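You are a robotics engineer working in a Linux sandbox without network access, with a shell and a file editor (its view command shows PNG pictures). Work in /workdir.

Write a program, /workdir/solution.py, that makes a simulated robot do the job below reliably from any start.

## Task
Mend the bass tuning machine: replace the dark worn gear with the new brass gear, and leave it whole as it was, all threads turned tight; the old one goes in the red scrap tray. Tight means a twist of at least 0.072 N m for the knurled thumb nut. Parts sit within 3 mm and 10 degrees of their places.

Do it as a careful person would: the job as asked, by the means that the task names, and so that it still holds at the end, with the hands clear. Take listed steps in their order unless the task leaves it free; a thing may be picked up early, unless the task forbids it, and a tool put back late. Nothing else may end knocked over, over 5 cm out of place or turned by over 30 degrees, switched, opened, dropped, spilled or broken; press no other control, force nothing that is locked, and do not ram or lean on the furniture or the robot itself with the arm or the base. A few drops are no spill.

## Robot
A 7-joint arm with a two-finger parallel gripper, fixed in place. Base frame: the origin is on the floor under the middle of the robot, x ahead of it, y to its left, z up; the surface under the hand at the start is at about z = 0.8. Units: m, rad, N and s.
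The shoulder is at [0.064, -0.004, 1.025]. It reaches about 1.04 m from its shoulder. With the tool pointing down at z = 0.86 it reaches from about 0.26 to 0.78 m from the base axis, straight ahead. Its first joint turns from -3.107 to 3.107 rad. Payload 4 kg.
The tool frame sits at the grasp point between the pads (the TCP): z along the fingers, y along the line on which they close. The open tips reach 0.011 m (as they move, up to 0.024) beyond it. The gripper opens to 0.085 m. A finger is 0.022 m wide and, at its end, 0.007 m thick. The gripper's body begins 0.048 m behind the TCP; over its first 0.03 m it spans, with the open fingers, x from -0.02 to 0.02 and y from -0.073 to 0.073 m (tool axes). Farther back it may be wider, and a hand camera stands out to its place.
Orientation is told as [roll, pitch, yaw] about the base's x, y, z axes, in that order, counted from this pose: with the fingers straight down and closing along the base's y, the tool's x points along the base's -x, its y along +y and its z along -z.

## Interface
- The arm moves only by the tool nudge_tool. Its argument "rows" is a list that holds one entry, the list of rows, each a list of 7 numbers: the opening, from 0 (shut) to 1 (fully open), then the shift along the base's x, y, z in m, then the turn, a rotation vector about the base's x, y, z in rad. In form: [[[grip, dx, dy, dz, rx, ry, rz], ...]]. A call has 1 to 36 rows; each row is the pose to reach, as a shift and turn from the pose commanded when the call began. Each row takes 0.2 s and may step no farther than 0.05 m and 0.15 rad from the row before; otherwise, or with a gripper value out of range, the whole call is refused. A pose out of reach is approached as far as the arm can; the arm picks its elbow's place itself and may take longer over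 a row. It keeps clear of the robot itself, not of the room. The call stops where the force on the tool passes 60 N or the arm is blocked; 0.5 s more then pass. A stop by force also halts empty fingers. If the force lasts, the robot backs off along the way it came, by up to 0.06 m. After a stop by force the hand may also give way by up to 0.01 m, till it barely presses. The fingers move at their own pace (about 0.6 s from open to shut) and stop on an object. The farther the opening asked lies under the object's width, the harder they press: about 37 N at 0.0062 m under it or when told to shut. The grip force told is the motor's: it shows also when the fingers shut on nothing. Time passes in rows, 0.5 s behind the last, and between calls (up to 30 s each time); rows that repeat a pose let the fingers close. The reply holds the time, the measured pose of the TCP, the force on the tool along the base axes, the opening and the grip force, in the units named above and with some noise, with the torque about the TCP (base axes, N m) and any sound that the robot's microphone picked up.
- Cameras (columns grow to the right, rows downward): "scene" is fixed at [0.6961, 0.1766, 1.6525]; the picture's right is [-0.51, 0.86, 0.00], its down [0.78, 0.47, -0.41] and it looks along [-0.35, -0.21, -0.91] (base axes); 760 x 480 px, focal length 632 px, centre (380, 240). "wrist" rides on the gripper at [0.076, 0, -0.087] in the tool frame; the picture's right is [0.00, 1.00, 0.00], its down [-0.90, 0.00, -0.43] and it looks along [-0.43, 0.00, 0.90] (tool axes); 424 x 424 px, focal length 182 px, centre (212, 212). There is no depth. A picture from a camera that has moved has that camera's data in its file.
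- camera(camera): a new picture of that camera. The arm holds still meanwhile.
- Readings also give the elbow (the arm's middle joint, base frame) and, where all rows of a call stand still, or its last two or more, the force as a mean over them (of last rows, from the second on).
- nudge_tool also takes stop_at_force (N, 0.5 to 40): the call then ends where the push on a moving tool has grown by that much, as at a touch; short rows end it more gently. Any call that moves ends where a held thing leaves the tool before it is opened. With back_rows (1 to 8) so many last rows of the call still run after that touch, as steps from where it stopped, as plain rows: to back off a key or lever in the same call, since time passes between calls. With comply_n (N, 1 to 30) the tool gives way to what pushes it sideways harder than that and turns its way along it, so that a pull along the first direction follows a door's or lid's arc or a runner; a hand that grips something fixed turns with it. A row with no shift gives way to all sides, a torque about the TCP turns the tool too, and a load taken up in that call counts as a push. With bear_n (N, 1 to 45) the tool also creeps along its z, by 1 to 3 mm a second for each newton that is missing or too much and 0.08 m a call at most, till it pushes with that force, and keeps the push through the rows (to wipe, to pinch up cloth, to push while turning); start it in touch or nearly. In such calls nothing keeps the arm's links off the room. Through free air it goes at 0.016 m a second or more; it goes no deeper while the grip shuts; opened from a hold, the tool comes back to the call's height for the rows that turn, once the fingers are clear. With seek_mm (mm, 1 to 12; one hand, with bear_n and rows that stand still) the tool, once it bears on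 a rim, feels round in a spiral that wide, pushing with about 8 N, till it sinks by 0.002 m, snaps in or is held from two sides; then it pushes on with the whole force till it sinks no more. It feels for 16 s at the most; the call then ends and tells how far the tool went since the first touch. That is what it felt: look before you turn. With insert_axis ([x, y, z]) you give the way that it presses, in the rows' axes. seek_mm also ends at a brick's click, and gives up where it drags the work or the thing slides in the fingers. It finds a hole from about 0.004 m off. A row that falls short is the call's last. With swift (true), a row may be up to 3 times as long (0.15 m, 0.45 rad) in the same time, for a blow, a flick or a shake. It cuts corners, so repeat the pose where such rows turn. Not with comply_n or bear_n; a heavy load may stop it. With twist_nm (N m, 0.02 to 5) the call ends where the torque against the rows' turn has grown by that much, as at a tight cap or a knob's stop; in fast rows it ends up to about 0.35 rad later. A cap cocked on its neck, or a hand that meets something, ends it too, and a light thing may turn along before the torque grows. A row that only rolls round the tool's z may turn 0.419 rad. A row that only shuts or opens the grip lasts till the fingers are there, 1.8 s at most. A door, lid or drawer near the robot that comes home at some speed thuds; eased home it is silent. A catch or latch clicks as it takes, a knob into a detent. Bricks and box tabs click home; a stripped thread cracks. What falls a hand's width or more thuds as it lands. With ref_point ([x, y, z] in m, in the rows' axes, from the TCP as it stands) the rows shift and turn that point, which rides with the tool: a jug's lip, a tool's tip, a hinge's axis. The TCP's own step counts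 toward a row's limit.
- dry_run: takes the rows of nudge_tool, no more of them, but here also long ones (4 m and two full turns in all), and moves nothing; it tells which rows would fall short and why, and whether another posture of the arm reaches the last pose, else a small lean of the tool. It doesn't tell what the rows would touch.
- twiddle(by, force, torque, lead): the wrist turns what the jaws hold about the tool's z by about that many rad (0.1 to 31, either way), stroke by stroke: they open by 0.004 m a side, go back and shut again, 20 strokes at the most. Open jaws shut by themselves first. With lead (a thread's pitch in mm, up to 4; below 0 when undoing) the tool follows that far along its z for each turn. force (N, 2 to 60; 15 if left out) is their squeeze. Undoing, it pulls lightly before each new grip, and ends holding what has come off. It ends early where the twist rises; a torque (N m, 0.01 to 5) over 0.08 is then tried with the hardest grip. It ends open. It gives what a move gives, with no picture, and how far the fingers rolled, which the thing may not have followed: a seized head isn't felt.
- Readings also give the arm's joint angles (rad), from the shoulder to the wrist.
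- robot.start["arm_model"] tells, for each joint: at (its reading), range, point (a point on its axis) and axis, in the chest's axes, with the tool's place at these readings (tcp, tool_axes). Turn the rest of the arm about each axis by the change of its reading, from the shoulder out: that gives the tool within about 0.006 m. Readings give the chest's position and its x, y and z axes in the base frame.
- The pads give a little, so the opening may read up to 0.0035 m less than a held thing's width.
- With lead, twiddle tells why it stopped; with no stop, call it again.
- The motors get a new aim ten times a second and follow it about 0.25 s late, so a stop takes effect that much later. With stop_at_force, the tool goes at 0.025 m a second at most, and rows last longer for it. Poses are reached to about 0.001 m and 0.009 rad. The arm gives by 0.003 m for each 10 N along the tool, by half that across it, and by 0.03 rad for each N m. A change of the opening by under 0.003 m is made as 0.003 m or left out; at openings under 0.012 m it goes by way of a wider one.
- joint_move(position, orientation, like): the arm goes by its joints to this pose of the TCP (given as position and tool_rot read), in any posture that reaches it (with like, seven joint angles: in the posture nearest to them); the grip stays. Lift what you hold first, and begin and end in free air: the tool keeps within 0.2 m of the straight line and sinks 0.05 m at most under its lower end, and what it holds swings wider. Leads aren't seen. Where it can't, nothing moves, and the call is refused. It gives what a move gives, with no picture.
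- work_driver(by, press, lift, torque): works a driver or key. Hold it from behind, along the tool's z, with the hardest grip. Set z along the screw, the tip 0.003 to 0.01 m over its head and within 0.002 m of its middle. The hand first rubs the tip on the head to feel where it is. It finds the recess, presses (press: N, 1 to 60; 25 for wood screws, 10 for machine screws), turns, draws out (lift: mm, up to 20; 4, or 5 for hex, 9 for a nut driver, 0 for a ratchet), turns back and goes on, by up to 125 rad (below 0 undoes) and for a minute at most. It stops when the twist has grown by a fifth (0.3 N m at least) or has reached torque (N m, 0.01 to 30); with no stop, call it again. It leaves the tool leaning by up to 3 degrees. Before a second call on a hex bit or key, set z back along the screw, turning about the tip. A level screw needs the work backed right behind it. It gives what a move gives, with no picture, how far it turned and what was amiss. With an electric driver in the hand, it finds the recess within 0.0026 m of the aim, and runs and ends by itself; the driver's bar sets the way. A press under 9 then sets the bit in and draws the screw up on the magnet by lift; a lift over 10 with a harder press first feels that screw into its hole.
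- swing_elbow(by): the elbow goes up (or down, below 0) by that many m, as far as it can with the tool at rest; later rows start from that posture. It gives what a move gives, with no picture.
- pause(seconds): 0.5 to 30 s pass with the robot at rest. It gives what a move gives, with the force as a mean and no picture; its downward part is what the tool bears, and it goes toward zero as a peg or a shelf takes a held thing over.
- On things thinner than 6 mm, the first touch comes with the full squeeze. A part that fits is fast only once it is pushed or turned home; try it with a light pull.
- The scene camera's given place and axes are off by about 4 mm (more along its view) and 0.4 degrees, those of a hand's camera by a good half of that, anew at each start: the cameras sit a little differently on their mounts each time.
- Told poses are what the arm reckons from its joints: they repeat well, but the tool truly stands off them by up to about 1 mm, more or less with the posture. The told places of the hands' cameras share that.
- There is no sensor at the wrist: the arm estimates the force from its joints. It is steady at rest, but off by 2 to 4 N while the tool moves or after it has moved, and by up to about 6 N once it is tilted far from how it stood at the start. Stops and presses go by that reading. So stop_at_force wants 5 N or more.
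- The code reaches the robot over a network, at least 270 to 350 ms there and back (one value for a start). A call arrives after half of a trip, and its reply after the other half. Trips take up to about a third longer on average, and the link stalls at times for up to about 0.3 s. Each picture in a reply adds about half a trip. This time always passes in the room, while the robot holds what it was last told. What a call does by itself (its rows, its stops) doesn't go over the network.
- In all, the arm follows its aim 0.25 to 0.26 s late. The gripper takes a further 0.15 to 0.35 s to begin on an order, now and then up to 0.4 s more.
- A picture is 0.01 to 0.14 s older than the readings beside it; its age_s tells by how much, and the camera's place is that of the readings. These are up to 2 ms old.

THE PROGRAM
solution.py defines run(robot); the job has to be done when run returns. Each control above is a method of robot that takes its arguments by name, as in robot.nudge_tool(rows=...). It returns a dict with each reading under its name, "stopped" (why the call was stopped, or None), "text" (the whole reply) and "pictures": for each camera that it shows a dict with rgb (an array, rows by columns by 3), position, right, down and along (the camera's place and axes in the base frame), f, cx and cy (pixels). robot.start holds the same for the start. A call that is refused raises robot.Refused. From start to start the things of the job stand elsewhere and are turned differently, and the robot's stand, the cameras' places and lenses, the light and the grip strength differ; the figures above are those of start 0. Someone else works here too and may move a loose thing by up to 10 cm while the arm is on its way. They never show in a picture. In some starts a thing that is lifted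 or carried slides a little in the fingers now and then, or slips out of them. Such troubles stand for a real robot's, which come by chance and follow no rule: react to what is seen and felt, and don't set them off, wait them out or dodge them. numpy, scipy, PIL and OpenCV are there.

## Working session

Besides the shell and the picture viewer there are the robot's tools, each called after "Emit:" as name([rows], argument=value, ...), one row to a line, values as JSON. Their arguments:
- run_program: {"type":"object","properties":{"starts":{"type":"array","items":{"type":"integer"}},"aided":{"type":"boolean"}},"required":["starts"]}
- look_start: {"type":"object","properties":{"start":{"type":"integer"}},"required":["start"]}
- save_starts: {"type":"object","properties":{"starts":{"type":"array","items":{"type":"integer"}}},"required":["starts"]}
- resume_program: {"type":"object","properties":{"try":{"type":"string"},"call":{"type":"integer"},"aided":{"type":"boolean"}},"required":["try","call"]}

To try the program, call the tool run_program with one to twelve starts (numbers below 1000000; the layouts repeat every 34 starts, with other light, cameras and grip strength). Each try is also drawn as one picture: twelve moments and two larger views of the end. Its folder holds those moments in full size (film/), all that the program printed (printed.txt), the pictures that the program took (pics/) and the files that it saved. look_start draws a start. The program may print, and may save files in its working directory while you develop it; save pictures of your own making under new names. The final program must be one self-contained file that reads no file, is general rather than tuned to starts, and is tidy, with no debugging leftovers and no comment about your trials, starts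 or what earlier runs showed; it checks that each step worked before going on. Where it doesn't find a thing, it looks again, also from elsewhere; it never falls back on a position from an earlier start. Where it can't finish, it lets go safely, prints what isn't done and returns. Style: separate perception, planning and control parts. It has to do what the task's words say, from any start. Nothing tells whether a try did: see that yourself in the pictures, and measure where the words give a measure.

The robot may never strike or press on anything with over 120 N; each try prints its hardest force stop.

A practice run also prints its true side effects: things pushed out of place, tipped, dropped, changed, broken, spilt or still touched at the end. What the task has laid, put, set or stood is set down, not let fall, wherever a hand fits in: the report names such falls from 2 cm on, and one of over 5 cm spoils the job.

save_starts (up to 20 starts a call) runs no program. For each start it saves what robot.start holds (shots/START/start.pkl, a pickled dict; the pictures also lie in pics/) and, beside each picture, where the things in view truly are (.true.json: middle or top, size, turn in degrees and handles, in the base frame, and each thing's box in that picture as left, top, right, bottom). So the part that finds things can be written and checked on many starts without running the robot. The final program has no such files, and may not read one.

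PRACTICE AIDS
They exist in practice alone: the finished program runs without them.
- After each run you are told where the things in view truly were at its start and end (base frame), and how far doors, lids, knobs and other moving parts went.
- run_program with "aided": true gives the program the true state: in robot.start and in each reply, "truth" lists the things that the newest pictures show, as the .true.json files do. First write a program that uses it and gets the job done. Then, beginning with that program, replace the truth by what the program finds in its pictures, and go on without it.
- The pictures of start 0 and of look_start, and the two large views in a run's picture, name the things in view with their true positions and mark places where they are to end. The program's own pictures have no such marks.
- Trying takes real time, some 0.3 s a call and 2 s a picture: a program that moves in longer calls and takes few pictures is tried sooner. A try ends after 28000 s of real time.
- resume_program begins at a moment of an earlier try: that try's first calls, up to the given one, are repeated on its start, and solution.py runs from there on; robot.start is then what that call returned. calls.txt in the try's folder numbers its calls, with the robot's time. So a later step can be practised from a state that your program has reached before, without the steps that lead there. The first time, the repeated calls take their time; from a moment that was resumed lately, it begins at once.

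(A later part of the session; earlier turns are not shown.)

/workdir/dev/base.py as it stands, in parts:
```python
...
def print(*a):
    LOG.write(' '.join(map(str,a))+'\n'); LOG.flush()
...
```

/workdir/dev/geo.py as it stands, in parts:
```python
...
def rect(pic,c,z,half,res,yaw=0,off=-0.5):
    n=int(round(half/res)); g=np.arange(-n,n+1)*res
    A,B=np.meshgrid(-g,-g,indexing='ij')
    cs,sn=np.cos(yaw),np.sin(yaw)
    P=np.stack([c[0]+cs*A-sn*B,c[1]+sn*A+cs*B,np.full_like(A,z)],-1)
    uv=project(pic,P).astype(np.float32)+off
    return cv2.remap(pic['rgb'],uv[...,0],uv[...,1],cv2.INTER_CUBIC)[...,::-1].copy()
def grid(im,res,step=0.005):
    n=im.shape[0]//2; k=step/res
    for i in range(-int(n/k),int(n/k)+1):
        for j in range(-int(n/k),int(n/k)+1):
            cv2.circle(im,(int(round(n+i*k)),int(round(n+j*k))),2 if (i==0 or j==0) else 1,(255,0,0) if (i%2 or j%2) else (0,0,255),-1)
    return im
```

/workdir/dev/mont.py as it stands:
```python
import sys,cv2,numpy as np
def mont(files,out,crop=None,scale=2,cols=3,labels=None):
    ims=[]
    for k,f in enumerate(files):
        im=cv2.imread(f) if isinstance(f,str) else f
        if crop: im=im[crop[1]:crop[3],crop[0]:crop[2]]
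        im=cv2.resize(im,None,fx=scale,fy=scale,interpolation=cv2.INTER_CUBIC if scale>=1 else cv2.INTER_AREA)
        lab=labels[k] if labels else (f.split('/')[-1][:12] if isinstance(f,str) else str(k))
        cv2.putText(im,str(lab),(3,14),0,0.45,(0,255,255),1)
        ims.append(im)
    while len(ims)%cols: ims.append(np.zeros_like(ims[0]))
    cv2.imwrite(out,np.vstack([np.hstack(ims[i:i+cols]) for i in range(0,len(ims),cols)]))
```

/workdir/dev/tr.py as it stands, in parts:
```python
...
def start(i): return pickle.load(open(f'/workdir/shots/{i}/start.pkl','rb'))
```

View /workdir/view/a.png

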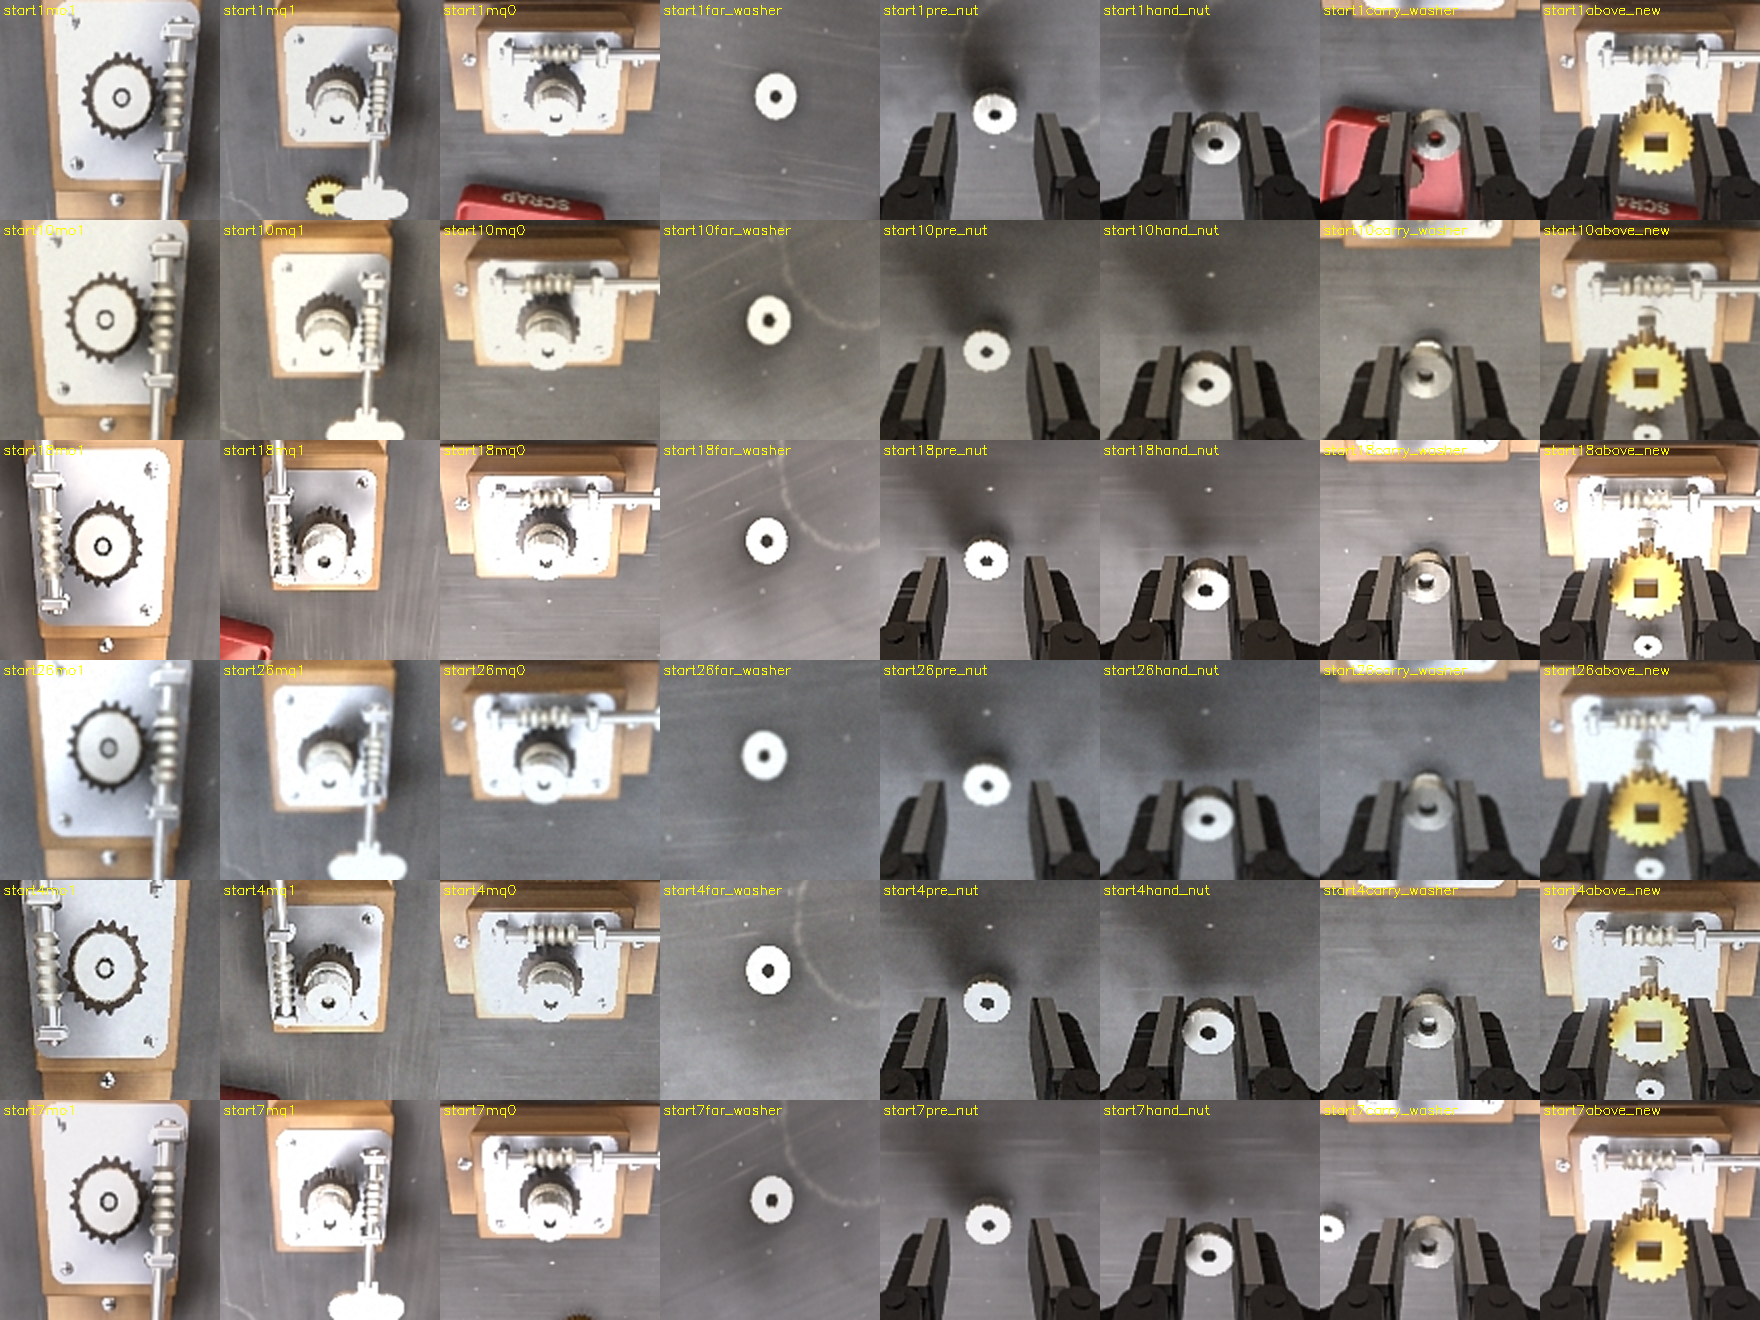

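```bash
cd /workdir; grep -B9 -A4 LOST runs/011_start18/log.txt | sed "s/('washer.*//" | cut -c1-200; echo; grep -B7 MOVED runs/011_start26/log.txt | cut -c1-280 | grep SHOT; echo;  grep -B3 -A2 "^SEEK" runs/011_start26/log.txt | sed "s/('old.*('washer/(washer/" | cut -c1-130; echo; grep -E "twiddle" runs/011_start4/log.txt | cut -c1-120
cat > dev/slide.py <<'EOF'
import sys,glob,pickle,numpy as np
from scipy.spatial.transform import Rotation as Rot
N=dict(old='dark worn gear',new='new brass gear',washer='white thrust washer',nut='knurled thumb nut')
for r in sorted(sum([glob.glob(f'/workdir/runs/{p}*') for p in sys.argv[1:]],[])):
    out=[]
    for s in pickle.load(open(r+'/shots.pkl','rb')):
        t=s['tag'].split('_')
        if t[0] in('hand','carry','above','lifted','prepark') and N[t[1]] in s['truth']:
            T=s['truth'][N[t[1]]]; d=Rot.from_euler('xyz',s['rot']).inv().apply(np.array(T['centre'])-s['pos'])*1e3
            nom=dict(old=-21.5,new=-21.5,washer=-22.6,nut=-20.5)[t[1]]; d[2]-=nom
            if np.abs(d).max()>1.6 or 3<T['tilt']%180<177: out.append(f"{s['tag']}{np.round(d,1)}t{T['tilt']}")
    print(r[14:],*out)
EOF
python3 dev/slide.py 011
```

```text
move t 329.4 [0.3885, -0.2197, 0.903] [-0.006, 0.0, 2.555] F [0.0, 1.4, -0.7] w 0.04 0.0 q7 0.112  
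  SHOT far_new [('old', [0.674, 0.028, 0.808], -77.0, 0), ('new', [0.452, -0.262, 0.805], -180.0, 0), 
move t 331.8 [0.4522, -0.2621, 0.9064] [-0.002, 0.002, -3.141] F [0.5, 0.7, -0.9] w 0.04 0.0 q7 0.627  
move t 333.3 [0.4515, -0.2619, 0.8455] [-0.002, 0.002, 3.14] F [0.0, 1.2, -0.7] w 0.04 0.1 q7 0.632  
  SHOT pre_new [('old', [0.674, 0.028, 0.808], -77.0, 0), ('new', [0.452, -0.262, 0.805], -180.0, 0), 
move t 336.6 [0.4523, -0.2622, 0.8255] [-0.002, 0.002, 3.14] F [1.1, 0.7, 0.3] w 0.04 0.1 q7 0.634  
GRIP t 338.9 [0.4524, -0.2623, 0.8258] [-0.002, 0.004, 3.14] F [1.0, 0.8, 0.3] w 0.0276 26.2 q7 0.634  
  SHOT grip_new [('old', [0.674, 0.028, 0.808], -77.0, 0), ('new', [0.452, -0.262, 0.805], -180.0, 0), 
move t 341.3 [0.4521, -0.2621, 0.8468] [0.0, 0.005, 3.14] F [0.6, 0.2, -0.3] w 0.0204 0.1 q7 0.63 stopped in row 3: the held thing left the tool; the commanded pose is now the measured one 
LOST
pause t 343.1 [0.4521, -0.2621, 0.8467] [0.0, 0.004, 3.14] F [0.6, 0.2, -0.3] w 0.0204 0.0 q7 0.63  
    rolled None
  SHOT lost [('old', [0.674, 0.028, 0.808], -77.0, 0), ('new', [0.452, -0.262, 0.805], -171.0, 0), 
  SHOT lostscene [('old', [0.674, 0.028, 0.808], -77.0, 0), ('new', [0.452, -0.262, 0.805], -171.0, 0), 

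  SHOT tray2 [('old', [0.013, 0.621, 0.808], 0.0, 0), ('new', [0.357, 0.49, 0.805], -131.0, 0), ('washer', [0.091, 0.465, 0.803], 2.0, 0), ('nut', [0.181, 0.466, 0.805], -10.0, 0), ('tray', [0.033, 0.647, 0.81], 20.0, 0)]
  SHOT far_new [('old', [0.013, 0.621, 0.808], 0.0, 0), ('new', [0.357, 0.49, 0.805], -131.0, 0), ('washer', [0.091, 0.465, 0.803], 2.0, 0), ('nut', [0.181, 0.466, 0.805], -10.0, 0), ('tray', [0.033, 0.647, 0.81], 20.0, 0)]
  SHOT pre_new [('old', [0.013, 0.621, 0.808], 0.0, 0), ('new', [0.417, 0.522, 0.805], -133.0, 0), ('washer', [0.091, 0.465, 0.803], 2.0, 0), ('nut', [0.181, 0.466, 0.805], -10.0, 0), ('tray', [0.033, 0.647, 0.81], 20.0, 0)]

move t 379.0 [0.18, 0.5655, 0.901] [0.0, 0.0, -1.573] F [-1.4, 0.1, -0.5] w 0.0187 17.6 q7 0.061  
  SHOT above_washer [(washer', [0.181, 0.565, 0.879], 2.0, 0), ('nut', [0.181, 0.466, 0.805], -10.0, 0), ('tray', [0.033, 0.647, 0
INS t 383.3 [0.1791, 0.565, 0.891] [0.0, 0.002, -1.573] F [-2.7, 1.2, 1.6] w 0.0187 17.6 q7 0.058 stopped in row 15: the force on 
SEEK t 394.6 [0.1785, 0.5658, 0.8772] [0.012, -0.005, -1.58] F [-0.1, 0.0, 0.6] w 0.0187 18.0 q7 0.035 stopped in row 2: it sank a
  SHOT seek_washer [(washer', [0.18, 0.565, 0.856], 3.0, 0), ('nut', [0.181, 0.466, 0.805], -10.0, 0), ('tray', [0.033, 0.647, 0.8
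INS t 396.6 [0.1781, 0.5663, 0.877] [0.012, -0.005, -1.58] F [0.5, -1.0, 4.1] w 0.0187 18.2 q7 0.035  

twiddle t 114.4 [0.7156, 0.0202, 0.8873] [-0.014, -0.009, -0.174] F [0.5, 0.3, 0.5] w 0.028 0.0 q7 2.717  
twiddle t 182.7 [0.715, 0.0201, 0.8897] [-0.002, -0.01, -0.182] F [-0.2, 0.2, 0.0] w 0.028 0.0 q7 2.724  
twiddle t 248.4 [0.7154, 0.0197, 0.896] [0.009, -0.004, -0.182] F [-0.8, 1.0, -1.3] w 0.0181 38.9 q7 2.738 it has come o
twiddle t 467.2 [0.7155, 0.0206, 0.893] [-0.002, -0.005, 0.173] F [-1.6, 0.9, 0.1] w 0.0276 0.0 q7 -2.784  
twiddle t 538.3 [0.7148, 0.0203, 0.8906] [-0.004, -0.005, 0.168] F [0.1, 1.3, 0.7] w 0.0276 0.1 q7 -2.791  
twiddle t 602.7 [0.7157, 0.0197, 0.8892] [-0.011, 0.002, 3.039] F [-0.8, 1.7, -0.2] w 0.0267 0.1 q7 -0.124 the twist at 
011_start1 hand_new[-0.8 -0.7 -3.1]t0 prepark_new[-0.4 -0.6 -3.5]t0
011_start10 prepark_nut[ 0.1  0.1 -1.7]t2 hand_new[-0.5 -0.5 -3.8]t0 prepark_new[-0.8 -0.9 -2.4]t0
011_start18
011_start26 lifted_nut[ 0.8  1.2 -2.2]t1 prepark_nut[ 0.1  1.5 -2.5]t1 above_new[1.  1.6 0.7]t0 carry_washer[-0.   1.9  0.5]t0 above_nut[ 1.5  1.6 -0.2]t1
011_start4 lifted_nut[-0.4  0.1 -1.7]t1 prepark_nut[-0.5  0.9 -1.6]t1
011_start7
```

```bash
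cd /workdir; for d in runs/011*; do echo -n "$d GRIP "; grep ^GRIP $d/log.txt | sed 's/.* w //; s/ q7.*//' | tr '\n' ';'; echo; grep -E "^twiddle" $d/log.txt | awk '{printf "[%s%s%s %s%s w%s g%s ", $4,$5,$6,$7,$8,$15,$16} END {print ""}'; done; python3 -c "
import sys,glob,pickle; sys.path.insert(0,'dev')
from mont import *; from geo import *
S={s['tag']:s for s in pickle.load(open('runs/011_start18/shots.pkl','rb'))}
c=(0.615,-0.08)
ims=[grid(rect(S['mo1']['pic'],(0.615,-0.1),0.85,0.085,0.00028),0.00028),grid(rect(S['mo2']['pic'],c,0.805,0.0595,0.000196),0.000196),grid(rect(S['endo']['pic'],c,0.8425,0.0425,0.00014),0.00014)]
mont(ims,'view/a.png',scale=1,cols=3)
"
```

```text
runs/011_start1 GRIP 0.0188 27.3;0.0276 27.4;0.0272 27.2;0.0276 27.0;0.0188 27.0;0.018 23.7;
[[0.6152,-0.0802,0.8868] [-0.009,-0.002, w0.028 g0.1 [[0.6154,-0.0801,0.889] [0.0,-0.004, w0.028 g0.0 [[0.6146,-0.0798,0.8949] [0.0,-0.012, w0.018 g34.9 [[0.6162,-0.0804,0.8881] [0.003,-0.01, w0.028 g0.0 [[0.6155,-0.0797,0.8857] [-0.011,-0.015, w0.028 g0.1 [[0.6151,-0.0795,0.8841] [0.009,0.023, w0.028 g0.0 
runs/011_start10 GRIP 0.0187 15.5;0.0277 15.8;0.0274 16.0;0.0277 16.0;0.0187 16.1;0.0176 16.4;
[[0.7148,-0.1303,0.8885] [0.004,-0.011, w0.0281 g0.0 [[0.7149,-0.1305,0.8896] [0.016,-0.012, w0.0281 g0.0 [[0.7144,-0.1306,0.8958] [0.021,-0.012, w0.0176 g26.9 [[0.7154,-0.13,0.8892] [0.005,0.002, w0.0259 g0.1 [[0.7147,-0.1303,0.8866] [0.002,-0.002, w0.0259 g0.1 [[0.7153,-0.1303,0.8852] [-0.009,-0.007, w0.0259 g0.0 
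runs/011_start18 GRIP 0.0188 26.5;0.0276 26.4;0.0276 26.2;0.0276 26.4;0.0188 27.1;0.0168 20.5;
[[0.6152,-0.08,0.8871] [-0.004,0.006, w0.0281 g0.1 [[0.6157,-0.0799,0.8889] [-0.011,-0.003, w0.0281 g0.0 [[0.6162,-0.0801,0.8944] [0.0,-0.002, w0.018 g27.2 [[0.6155,-0.0803,0.8877] [0.01,-0.002, w0.026 g0.0 [[0.6155,-0.0802,0.8869] [0.005,-0.014, w0.026 g0.1 [[0.6154,-0.08,0.8867] [-0.002,0.009, w0.026 g0.1 
runs/011_start26 GRIP 0.0187 17.8;0.0277 17.5;0.0277 17.9;0.0187 18.1;0.0176 18.1;
[[0.1786,0.5649,0.8876] [0.0,0.005, w0.0281 g0.0 [[0.1785,0.5657,0.8894] [-0.012,0.014, w0.0281 g0.0 [[0.1777,0.565,0.8973] [-0.024,0.012, w0.0176 g29.5 [[0.1787,0.5644,0.8862] [0.0,-0.012, w0.0259 g0.0 [[0.1784,0.5647,0.8828] [-0.009,-0.003, w0.0256 g0.0 [[0.178,0.5647,0.8821] [0.009,0.007, w0.0259 g0.0 
runs/011_start4 GRIP 0.0188 30.4;0.0276 30.4;0.0276 30.4;0.0188 30.3;0.0181 34.1;
[[0.7156,0.0202,0.8873] [-0.014,-0.009, w0.028 g0.0 [[0.715,0.0201,0.8897] [-0.002,-0.01, w0.028 g0.0 [[0.7154,0.0197,0.896] [0.009,-0.004, w0.0181 g38.9 [[0.7155,0.0206,0.893] [-0.002,-0.005, w0.0276 g0.0 [[0.7148,0.0203,0.8906] [-0.004,-0.005, w0.0276 g0.1 [[0.7157,0.0197,0.8892] [-0.011,0.002, w0.0267 g0.1 
runs/011_start7 GRIP 0.0189 18.7;0.0275 16.5;0.0275 16.8;0.0189 19.2;0.0163 15.8;
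[[0.665,-0.1302,0.8864] [-0.007,0.01, w0.0281 g0.0 [[0.6653,-0.13,0.8878] [-0.009,0.012, w0.0281 g0.0 [[0.6649,-0.1296,0.8944] [-0.012,0.005, w0.0163 g27.3 [[0.6649,-0.1302,0.8875] [-0.005,-0.002, w0.026 g0.0 [[0.6647,-0.13,0.8852] [-0.002,0.004, w0.026 g0.0 [[0.6645,-0.1297,0.8856] [0.003,-0.007, w0.026 g0.1 
```

View /workdir/view/a.png

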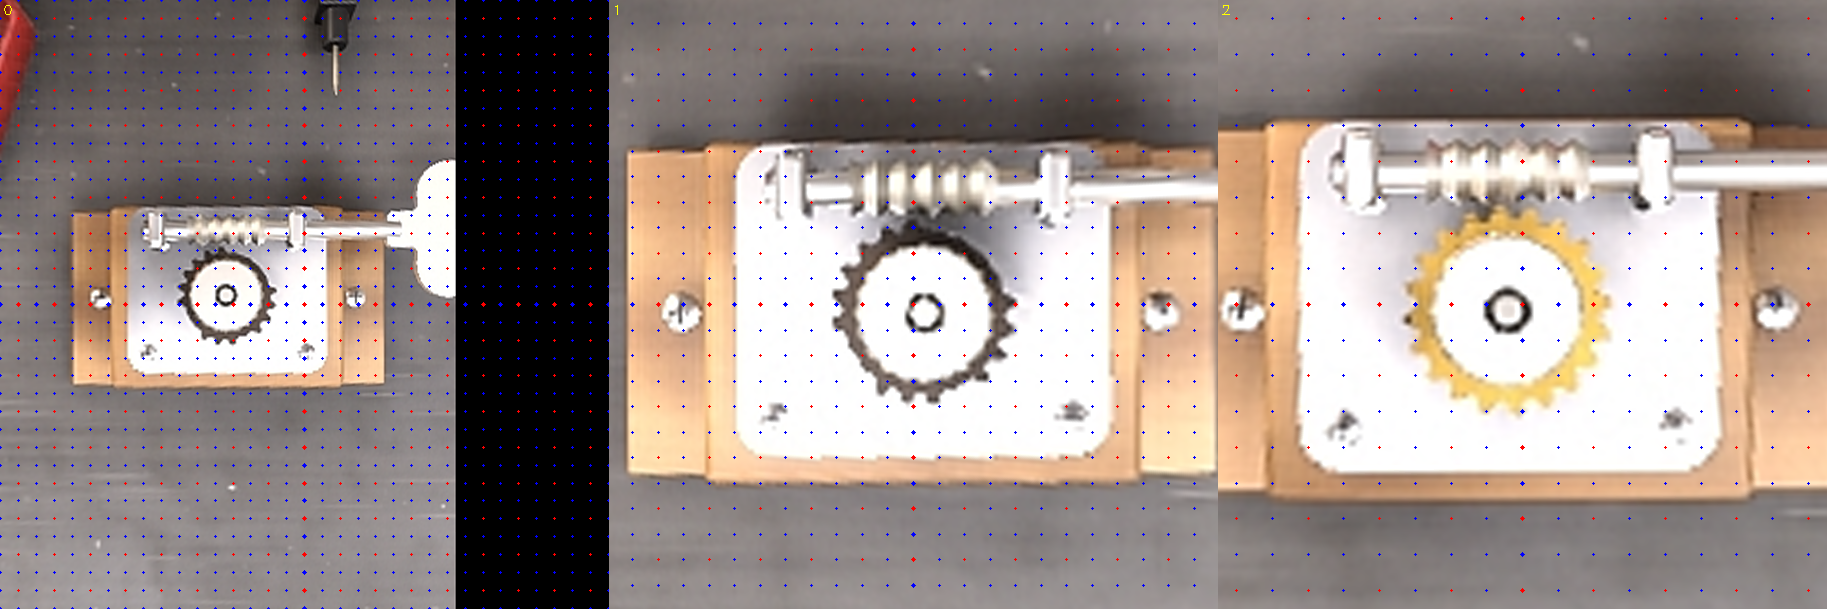

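```bash
cd /workdir; cat > dev/fit1.py <<'EOF'
import sys,glob,pickle,numpy as np,cv2
from scipy.optimize import least_squares
from scipy.ndimage import map_coordinates
from scipy.spatial.transform import Rotation as Rot
def proj(pic,P,c):
    A=np.array([pic['right'],pic['down'],pic['along']])
    q=Rot.from_rotvec(c[3:6]).apply((P-pic['position'])@A.T-c[:3])
    n=q[:,:2]/q[:,2:]; r2=(n**2).sum(1,keepdims=True)
    return n*(1+c[6]*r2)*pic['f']*(1+c[7])+[pic['cx']-.5,pic['cy']-.5]
def wood(pic):
    im=pic['rgb'].astype(np.float32); med=np.median(im[:250].reshape(-1,3),0); im*=med.mean()/med
    return im[...,0]-im[...,2]
# d: plate half v, plate front u, plate z, block half u, block z, base half u, base half v, base z
D0=np.array([.030,.023,.843,.027,.840,.027,.050,.806])
def model(d):
    L=[]
    def seg(a,b,n,z,N=10):
        for t in np.linspace(0,1,N): L.append([*(np.array(a)*(1-t)+np.array(b)*t),z,*n])
    for s in(-1,1):
        seg((-.016,s*d[0]),(.008,s*d[0]),(0,s),d[2])
        seg((-.024,s*d[6]),(.004 if s<0 else .024,s*d[6]),(0,-s),d[7])
        seg((-d[5],s*.043),(-d[5],s*.048),(1,0),d[7],3)
    seg((d[5],.043),(d[5],.048),(-1,0),d[7],3)
    seg((-d[1],-.024),(-d[1],.024),(-1,0),d[2],16)
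    seg((-d[3],-.032),(-d[3],.032),(1,0),d[4],16)
    return np.array(L)
def world(L,m):
    c,s=np.cos(m[2]),np.sin(m[2]); R=np.array([[c,s],[-s,c]])
    return np.c_[L[:,:2]@R+m[:2],L[:,2]],np.c_[L[:,3:]@R,np.zeros(len(L))]
def edges(pic,F,P,N,c,rng):
    t=np.arange(-rng,rng+1e-9,0.0002)
    uv=proj(pic,(P[:,None]+t[None,:,None]*N[:,None]).reshape(-1,3),c)
    pr=map_coordinates(F,uv.T[::-1],order=1).reshape(len(P),-1)
    from scipy.ndimage import gaussian_filter1d
    g=gaussian_filter1d(pr,3,axis=1,order=1,mode='nearest'); k=g.argmax(1).clip(1,len(t)-2); i=np.arange(len(P))
    a,b,cc=g[i,k-1],g[i,k],g[i,k+1]; dt=t[k]+0.0002*np.clip(0.5*(a-cc)/(a-2*b+cc-1e-9),-1,1)
    E=P+dt[:,None]*N; T=np.c_[-N[:,1],N[:,0],N[:,2]]
    e=proj(pic,E,c); tt=proj(pic,E+1e-4*T,c)-e; n=np.c_[tt[:,1],-tt[:,0]]; n/=np.linalg.norm(n,axis=1,keepdims=True)
    return e,n,b>1.5
if __name__=='__main__':
  for r in sorted(glob.glob('/workdir/runs/011*')):
    S={s['tag']:s for s in pickle.load(open(r+'/shots.pkl','rb'))}
    T=S['mo1']['truth']['dark worn gear']; m0=np.array([*T['centre'][:2],np.radians(T['yaw']+90)])
    pics=[S[t]['pic'] for t in('mo1','mo2','mo0')]; Fs=[wood(p) for p in pics]
    x=np.r_[m0,np.zeros(8),D0]
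    for rng in (.004,.003,.002,.002):
        P,N=world(model(x[11:]),x[:3]); ob=[edges(p,F,P,N,x[3:11],rng) for p,F in zip(pics,Fs)]
        def res(x):
            P,N=world(model(x[11:]),x[:3])
            return np.r_[np.concatenate([((proj(p,P,x[3:11])-e)*n).sum(1)[ok] for p,(e,n,ok) in zip(pics,ob)])/0.3, x[3:6]/.002,x[6:9]/.004,x[9]/.1,x[10]/.0001,(x[11:]-D0)/np.array([1,1,.01,1,.01,1,1,.01])/.002]
        s=least_squares(res,x,loss='soft_l1',x_scale=1e-3); x=s.x
    np.set_printoptions(precision=2,suppress=True,linewidth=200)
    print(r[-7:],'dm',(x[:3]-m0)*1e3,'t',x[3:6]*1e3,'r',x[6:9]*1e3,'k %.3f'%x[9],'D',x[[11,12,14,16,17]]*1e3,'med res %.2f'%(np.median(abs(s.fun[:-16]))*.3))
EOF
python3 dev/fit1.py;  python3 -c "
import sys,glob,pickle; sys.path.insert(0,'dev')
from mont import *; from geo import *
ims=[]
for r in ['18','1','26']:
    S={s['tag']:s for s in pickle.load(open(f'runs/011_start{r}/shots.pkl','rb'))}
    ims.append(S['wide']['pic']['rgb'][...,::-1].copy())
mont(ims,'view/a.png',scale=1,cols=3)
"
```

```text
_start1 dm [ 1.02 -0.49 -2.  ] t [-1.92 -0.39  0.5 ] r [2.2  2.97 1.33] k -0.002 D [29.16 22.45 27.13 31.85 57.36] med res 0.10
start10 dm [-1.96 -0.26  0.51] t [ 1.12 -0.14 -0.44] r [-4.61 -1.56 -1.18] k 0.006 D [30.71 21.32 26.26 31.21 44.95] med res 0.12
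start18 dm [0.5  0.05 1.45] t [ 1.09 -0.49 -0.01] r [-6.52 -4.62 -1.58] k -0.007 D [29.33 22.66 27.31 32.07 43.16] med res 0.12
start26 dm [-1.68 -2.54 10.27] t [ 0.73  0.64 -0.96] r [ 8.   -2.55 -0.95] k -0.004 D [31.1  21.47 26.23 31.24 45.31] med res 0.13
_start4 dm [-2.41 -0.56 -0.23] t [ 0.45  2.1  -0.63] r [12.51 -0.27 -0.77] k -0.004 D [31.31 21.29 26.35 31.46 45.88] med res 0.13
_start7 dm [ 0.1  -0.69 -1.36] t [ 0.14 -0.12  0.91] r [-2.94 -0.87 -0.73] k -0.004 D [29.7  22.82 27.56 32.31 43.78] med res 0.11
```

View /workdir/view/a.png

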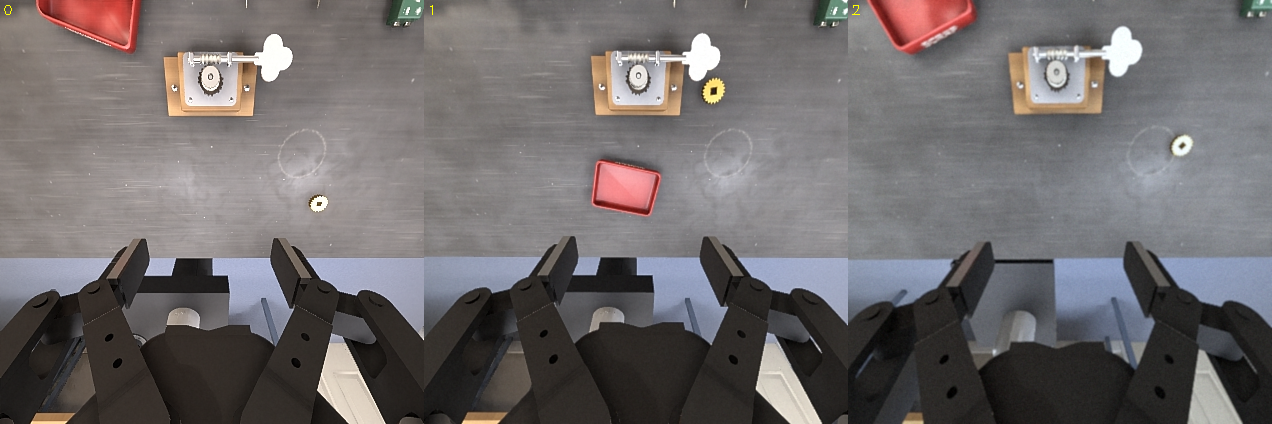

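```bash
cd /workdir; sed -i 's/D0=np.array(.*/D0=np.array([.030,.023,.843,.027,.840,.031,.0575,.806])/; s/s\*\.043),(-d\[5\],s\*\.048)/s*.047),(-d[5],s*.054)/; s/seg((d\[5\],.043),(d\[5\],.048)/seg((d[5],.047),(d[5],.054)/' dev/fit1.py; python3 dev/fit1.py; sed 's/pics=\[S\[t\]\[.pic.\] for t in(.mo1.,.mo2.,.mo0.)\]/pics=[S[t]["pic"] for t in("mo1","mo2","mo0")]/; s/np.array(\[1,1,.01,1,.01,1,1,.01\])/np.array([1,1,.01,1,.01,1,1,.01])/; s/x\[3:6\]\/.002/x[3:6]\/np.array([.002,.002,.002])/' dev/fit1.py >/dev/null; python3 -c "
import sys,glob,pickle; sys.path.insert(0,'dev')
from mont import *; from geo import *
import fit1
ims=[]
for r in ['18','26','4']:
    S={s['tag']:s for s in pickle.load(open(f'runs/011_start{r}/shots.pkl','rb'))}
    F=fit1.wood(S['mo0']['pic']); ims.append(cv2.cvtColor(np.clip(F*2+30,0,255).astype(np.uint8)[70:180,130:300],cv2.COLOR_GRAY2BGR))
mont(ims,'view/a.png',scale=3,cols=3)
"
```

```text
_start1 dm [ 0.98 -0.49 -2.39] t [-1.97 -0.09 -0.17] r [2.34 2.69 1.24] k -0.002 D [29.31 22.52 27.22 31.89 57.6 ] med res 0.10
start10 dm [ 0.35 -0.29  0.43] t [ 1.55 -0.64  0.96] r [-5.16  1.14 -0.2 ] k 0.002 D [30.49 23.43 28.33 32.99 59.48] med res 0.11
start18 dm [0.4  0.04 1.55] t [ 1.7  -1.55 -0.01] r [-0.37 -0.84 -0.25] k -0.005 D [29.22 22.48 27.13 31.88 57.57] med res 0.09
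start26 dm [-1.65 -0.11  9.29] t [1.05 0.17 0.58] r [ 6.23 -0.64 -0.11] k -0.003 D [30.76 23.63 28.35 32.97 59.62] med res 0.10
_start4 dm [ 0.17 -0.6   0.08] t [0.54 3.32 1.6 ] r [-1.21  0.29 -0.73] k -0.003 D [30.99 23.64 28.65 33.25 60.23] med res 0.13
_start7 dm [ 0.08 -0.7  -0.75] t [ 0.38 -0.23  1.45] r [-3.9   0.53 -0.  ] k -0.003 D [29.59 22.71 27.44 32.11 58.06] med res 0.10
```

View /workdir/view/a.png

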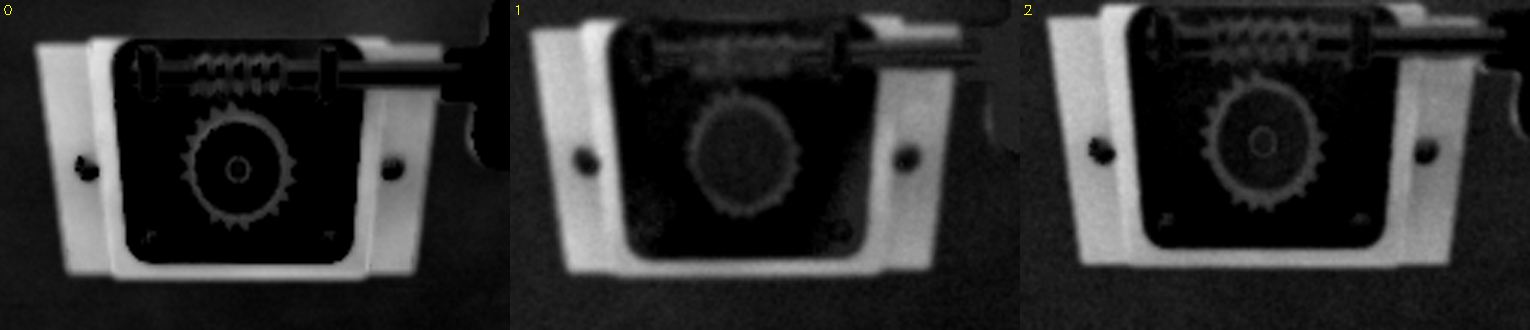

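```bash
cd /workdir; cat > dev/fit2.py <<'EOF'
from fit1 import *
np.set_printoptions(precision=2,suppress=True,linewidth=200)
D=np.array([.030,.023,.843,.0275,.840,.0325,.0585,.806])
for r in sorted(glob.glob('/workdir/runs/011*')):
    S={s['tag']:s for s in pickle.load(open(r+'/shots.pkl','rb'))}
    T=S['mo1']['truth']['dark worn gear']; m0=np.array([*T['centre'][:2],np.radians(T['yaw']+90)])
    pics=[S[t]['pic'] for t in('mo1','mo2','mo0')]; Fs=[wood(p) for p in pics]
    x=np.r_[m0,np.zeros(8),D]
    for rng in (.004,.003,.002,.002):
        P,N=world(model(x[11:]),x[:3]); ob=[edges(p,F,P,N,x[3:11],rng) for p,F in zip(pics,Fs)]
        def res(x):
            P,N=world(model(x[11:]),x[:3])
            return np.r_[np.concatenate([((proj(p,P,x[3:11])-e)*n).sum(1)[ok] for p,(e,n,ok) in zip(pics,ob)])/0.3, x[3:6]/.002,x[6:9]/.004,x[9]/.1,x[10]/.05,(x[11:]-D)/np.array([1,1,.01,1,.01,1,1,.01])/.002]
        s=least_squares(res,x,loss='soft_l1',x_scale=1e-3); x=s.x
    print(r[-7:],[p['f'] for p in pics],[np.round(p['position'][2],3) for p in pics],'dm',(x[:3]-m0)*1e3,'t',x[3:6]*1e3,'r',x[6:9]*1e3,'k %.3f f %.3f'%(x[9],x[10]),'D',x[[11,12,14,16,17]]*1e3,'med res %.2f'%(np.median(abs(s.fun[:-16]))*.3))
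EOF
cd dev; python3 fit2.py; cd ..; python3 -c "
import sys,glob,pickle; sys.path.insert(0,'dev')
from mont import *; from tr import *
ims=[start(i)['pictures']['wrist']['rgb'][...,::-1].copy() for i in (1,7,18,4,10,26)]
mont([im[200:] for im in ims],'view/a.png',scale=1,cols=3,labels=(1,7,18,4,10,26))
"
```

```text
_start1 [182.3, 182.3, 182.3] [np.float64(0.99), np.float64(0.991), np.float64(0.991)] dm [ 0.97 -0.49 -2.39] t [-1.98  0.15 -0.77] r [1.01 2.65 1.23] k -0.001 f 0.004 D [29.34 22.53 27.24 31.89 57.59] med res 0.11
start10 [182.3, 182.3, 182.3] [np.float64(0.991), np.float64(0.99), np.float64(0.99)] dm [ 0.36 -0.29  0.46] t [ 1.55 -0.47  0.66] r [-4.22  1.07 -0.23] k 0.001 f -0.002 D [30.63 23.55 28.48 33.13 59.74] med res 0.11
start18 [182.3, 182.3, 182.3] [np.float64(0.991), np.float64(0.991), np.float64(0.991)] dm [0.39 0.04 1.56] t [ 1.7  -1.28 -0.74] r [-2.28 -0.82 -0.23] k -0.003 f 0.006 D [29.22 22.47 27.11 31.84 57.5 ] med res 0.09
start26 [182.3, 182.3, 182.3] [np.float64(0.99), np.float64(0.991), np.float64(0.99)] dm [-1.64 -0.14  9.28] t [1.06 0.35 0.03] r [ 2.61 -0.52 -0.08] k 0.001 f 0.010 D [30.62 23.5  28.19 32.77 59.27] med res 0.10
_start4 [182.3, 182.3, 182.3] [np.float64(0.99), np.float64(0.991), np.float64(0.991)] dm [ 0.17 -0.6   0.11] t [0.54 3.51 1.14] r [-2.35  0.32 -0.69] k -0.002 f 0.003 D [31.01 23.65 28.66 33.25 60.22] med res 0.13
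_start7 [182.3, 182.3, 182.3] [np.float64(0.99), np.float64(0.991), np.float64(0.991)] dm [ 0.11 -0.7  -0.7 ] t [0.39 0.02 1.16] r [-1.36  0.58  0.05] k -0.006 f -0.007 D [29.86 22.95 27.72 32.4  58.58] med res 0.10
```

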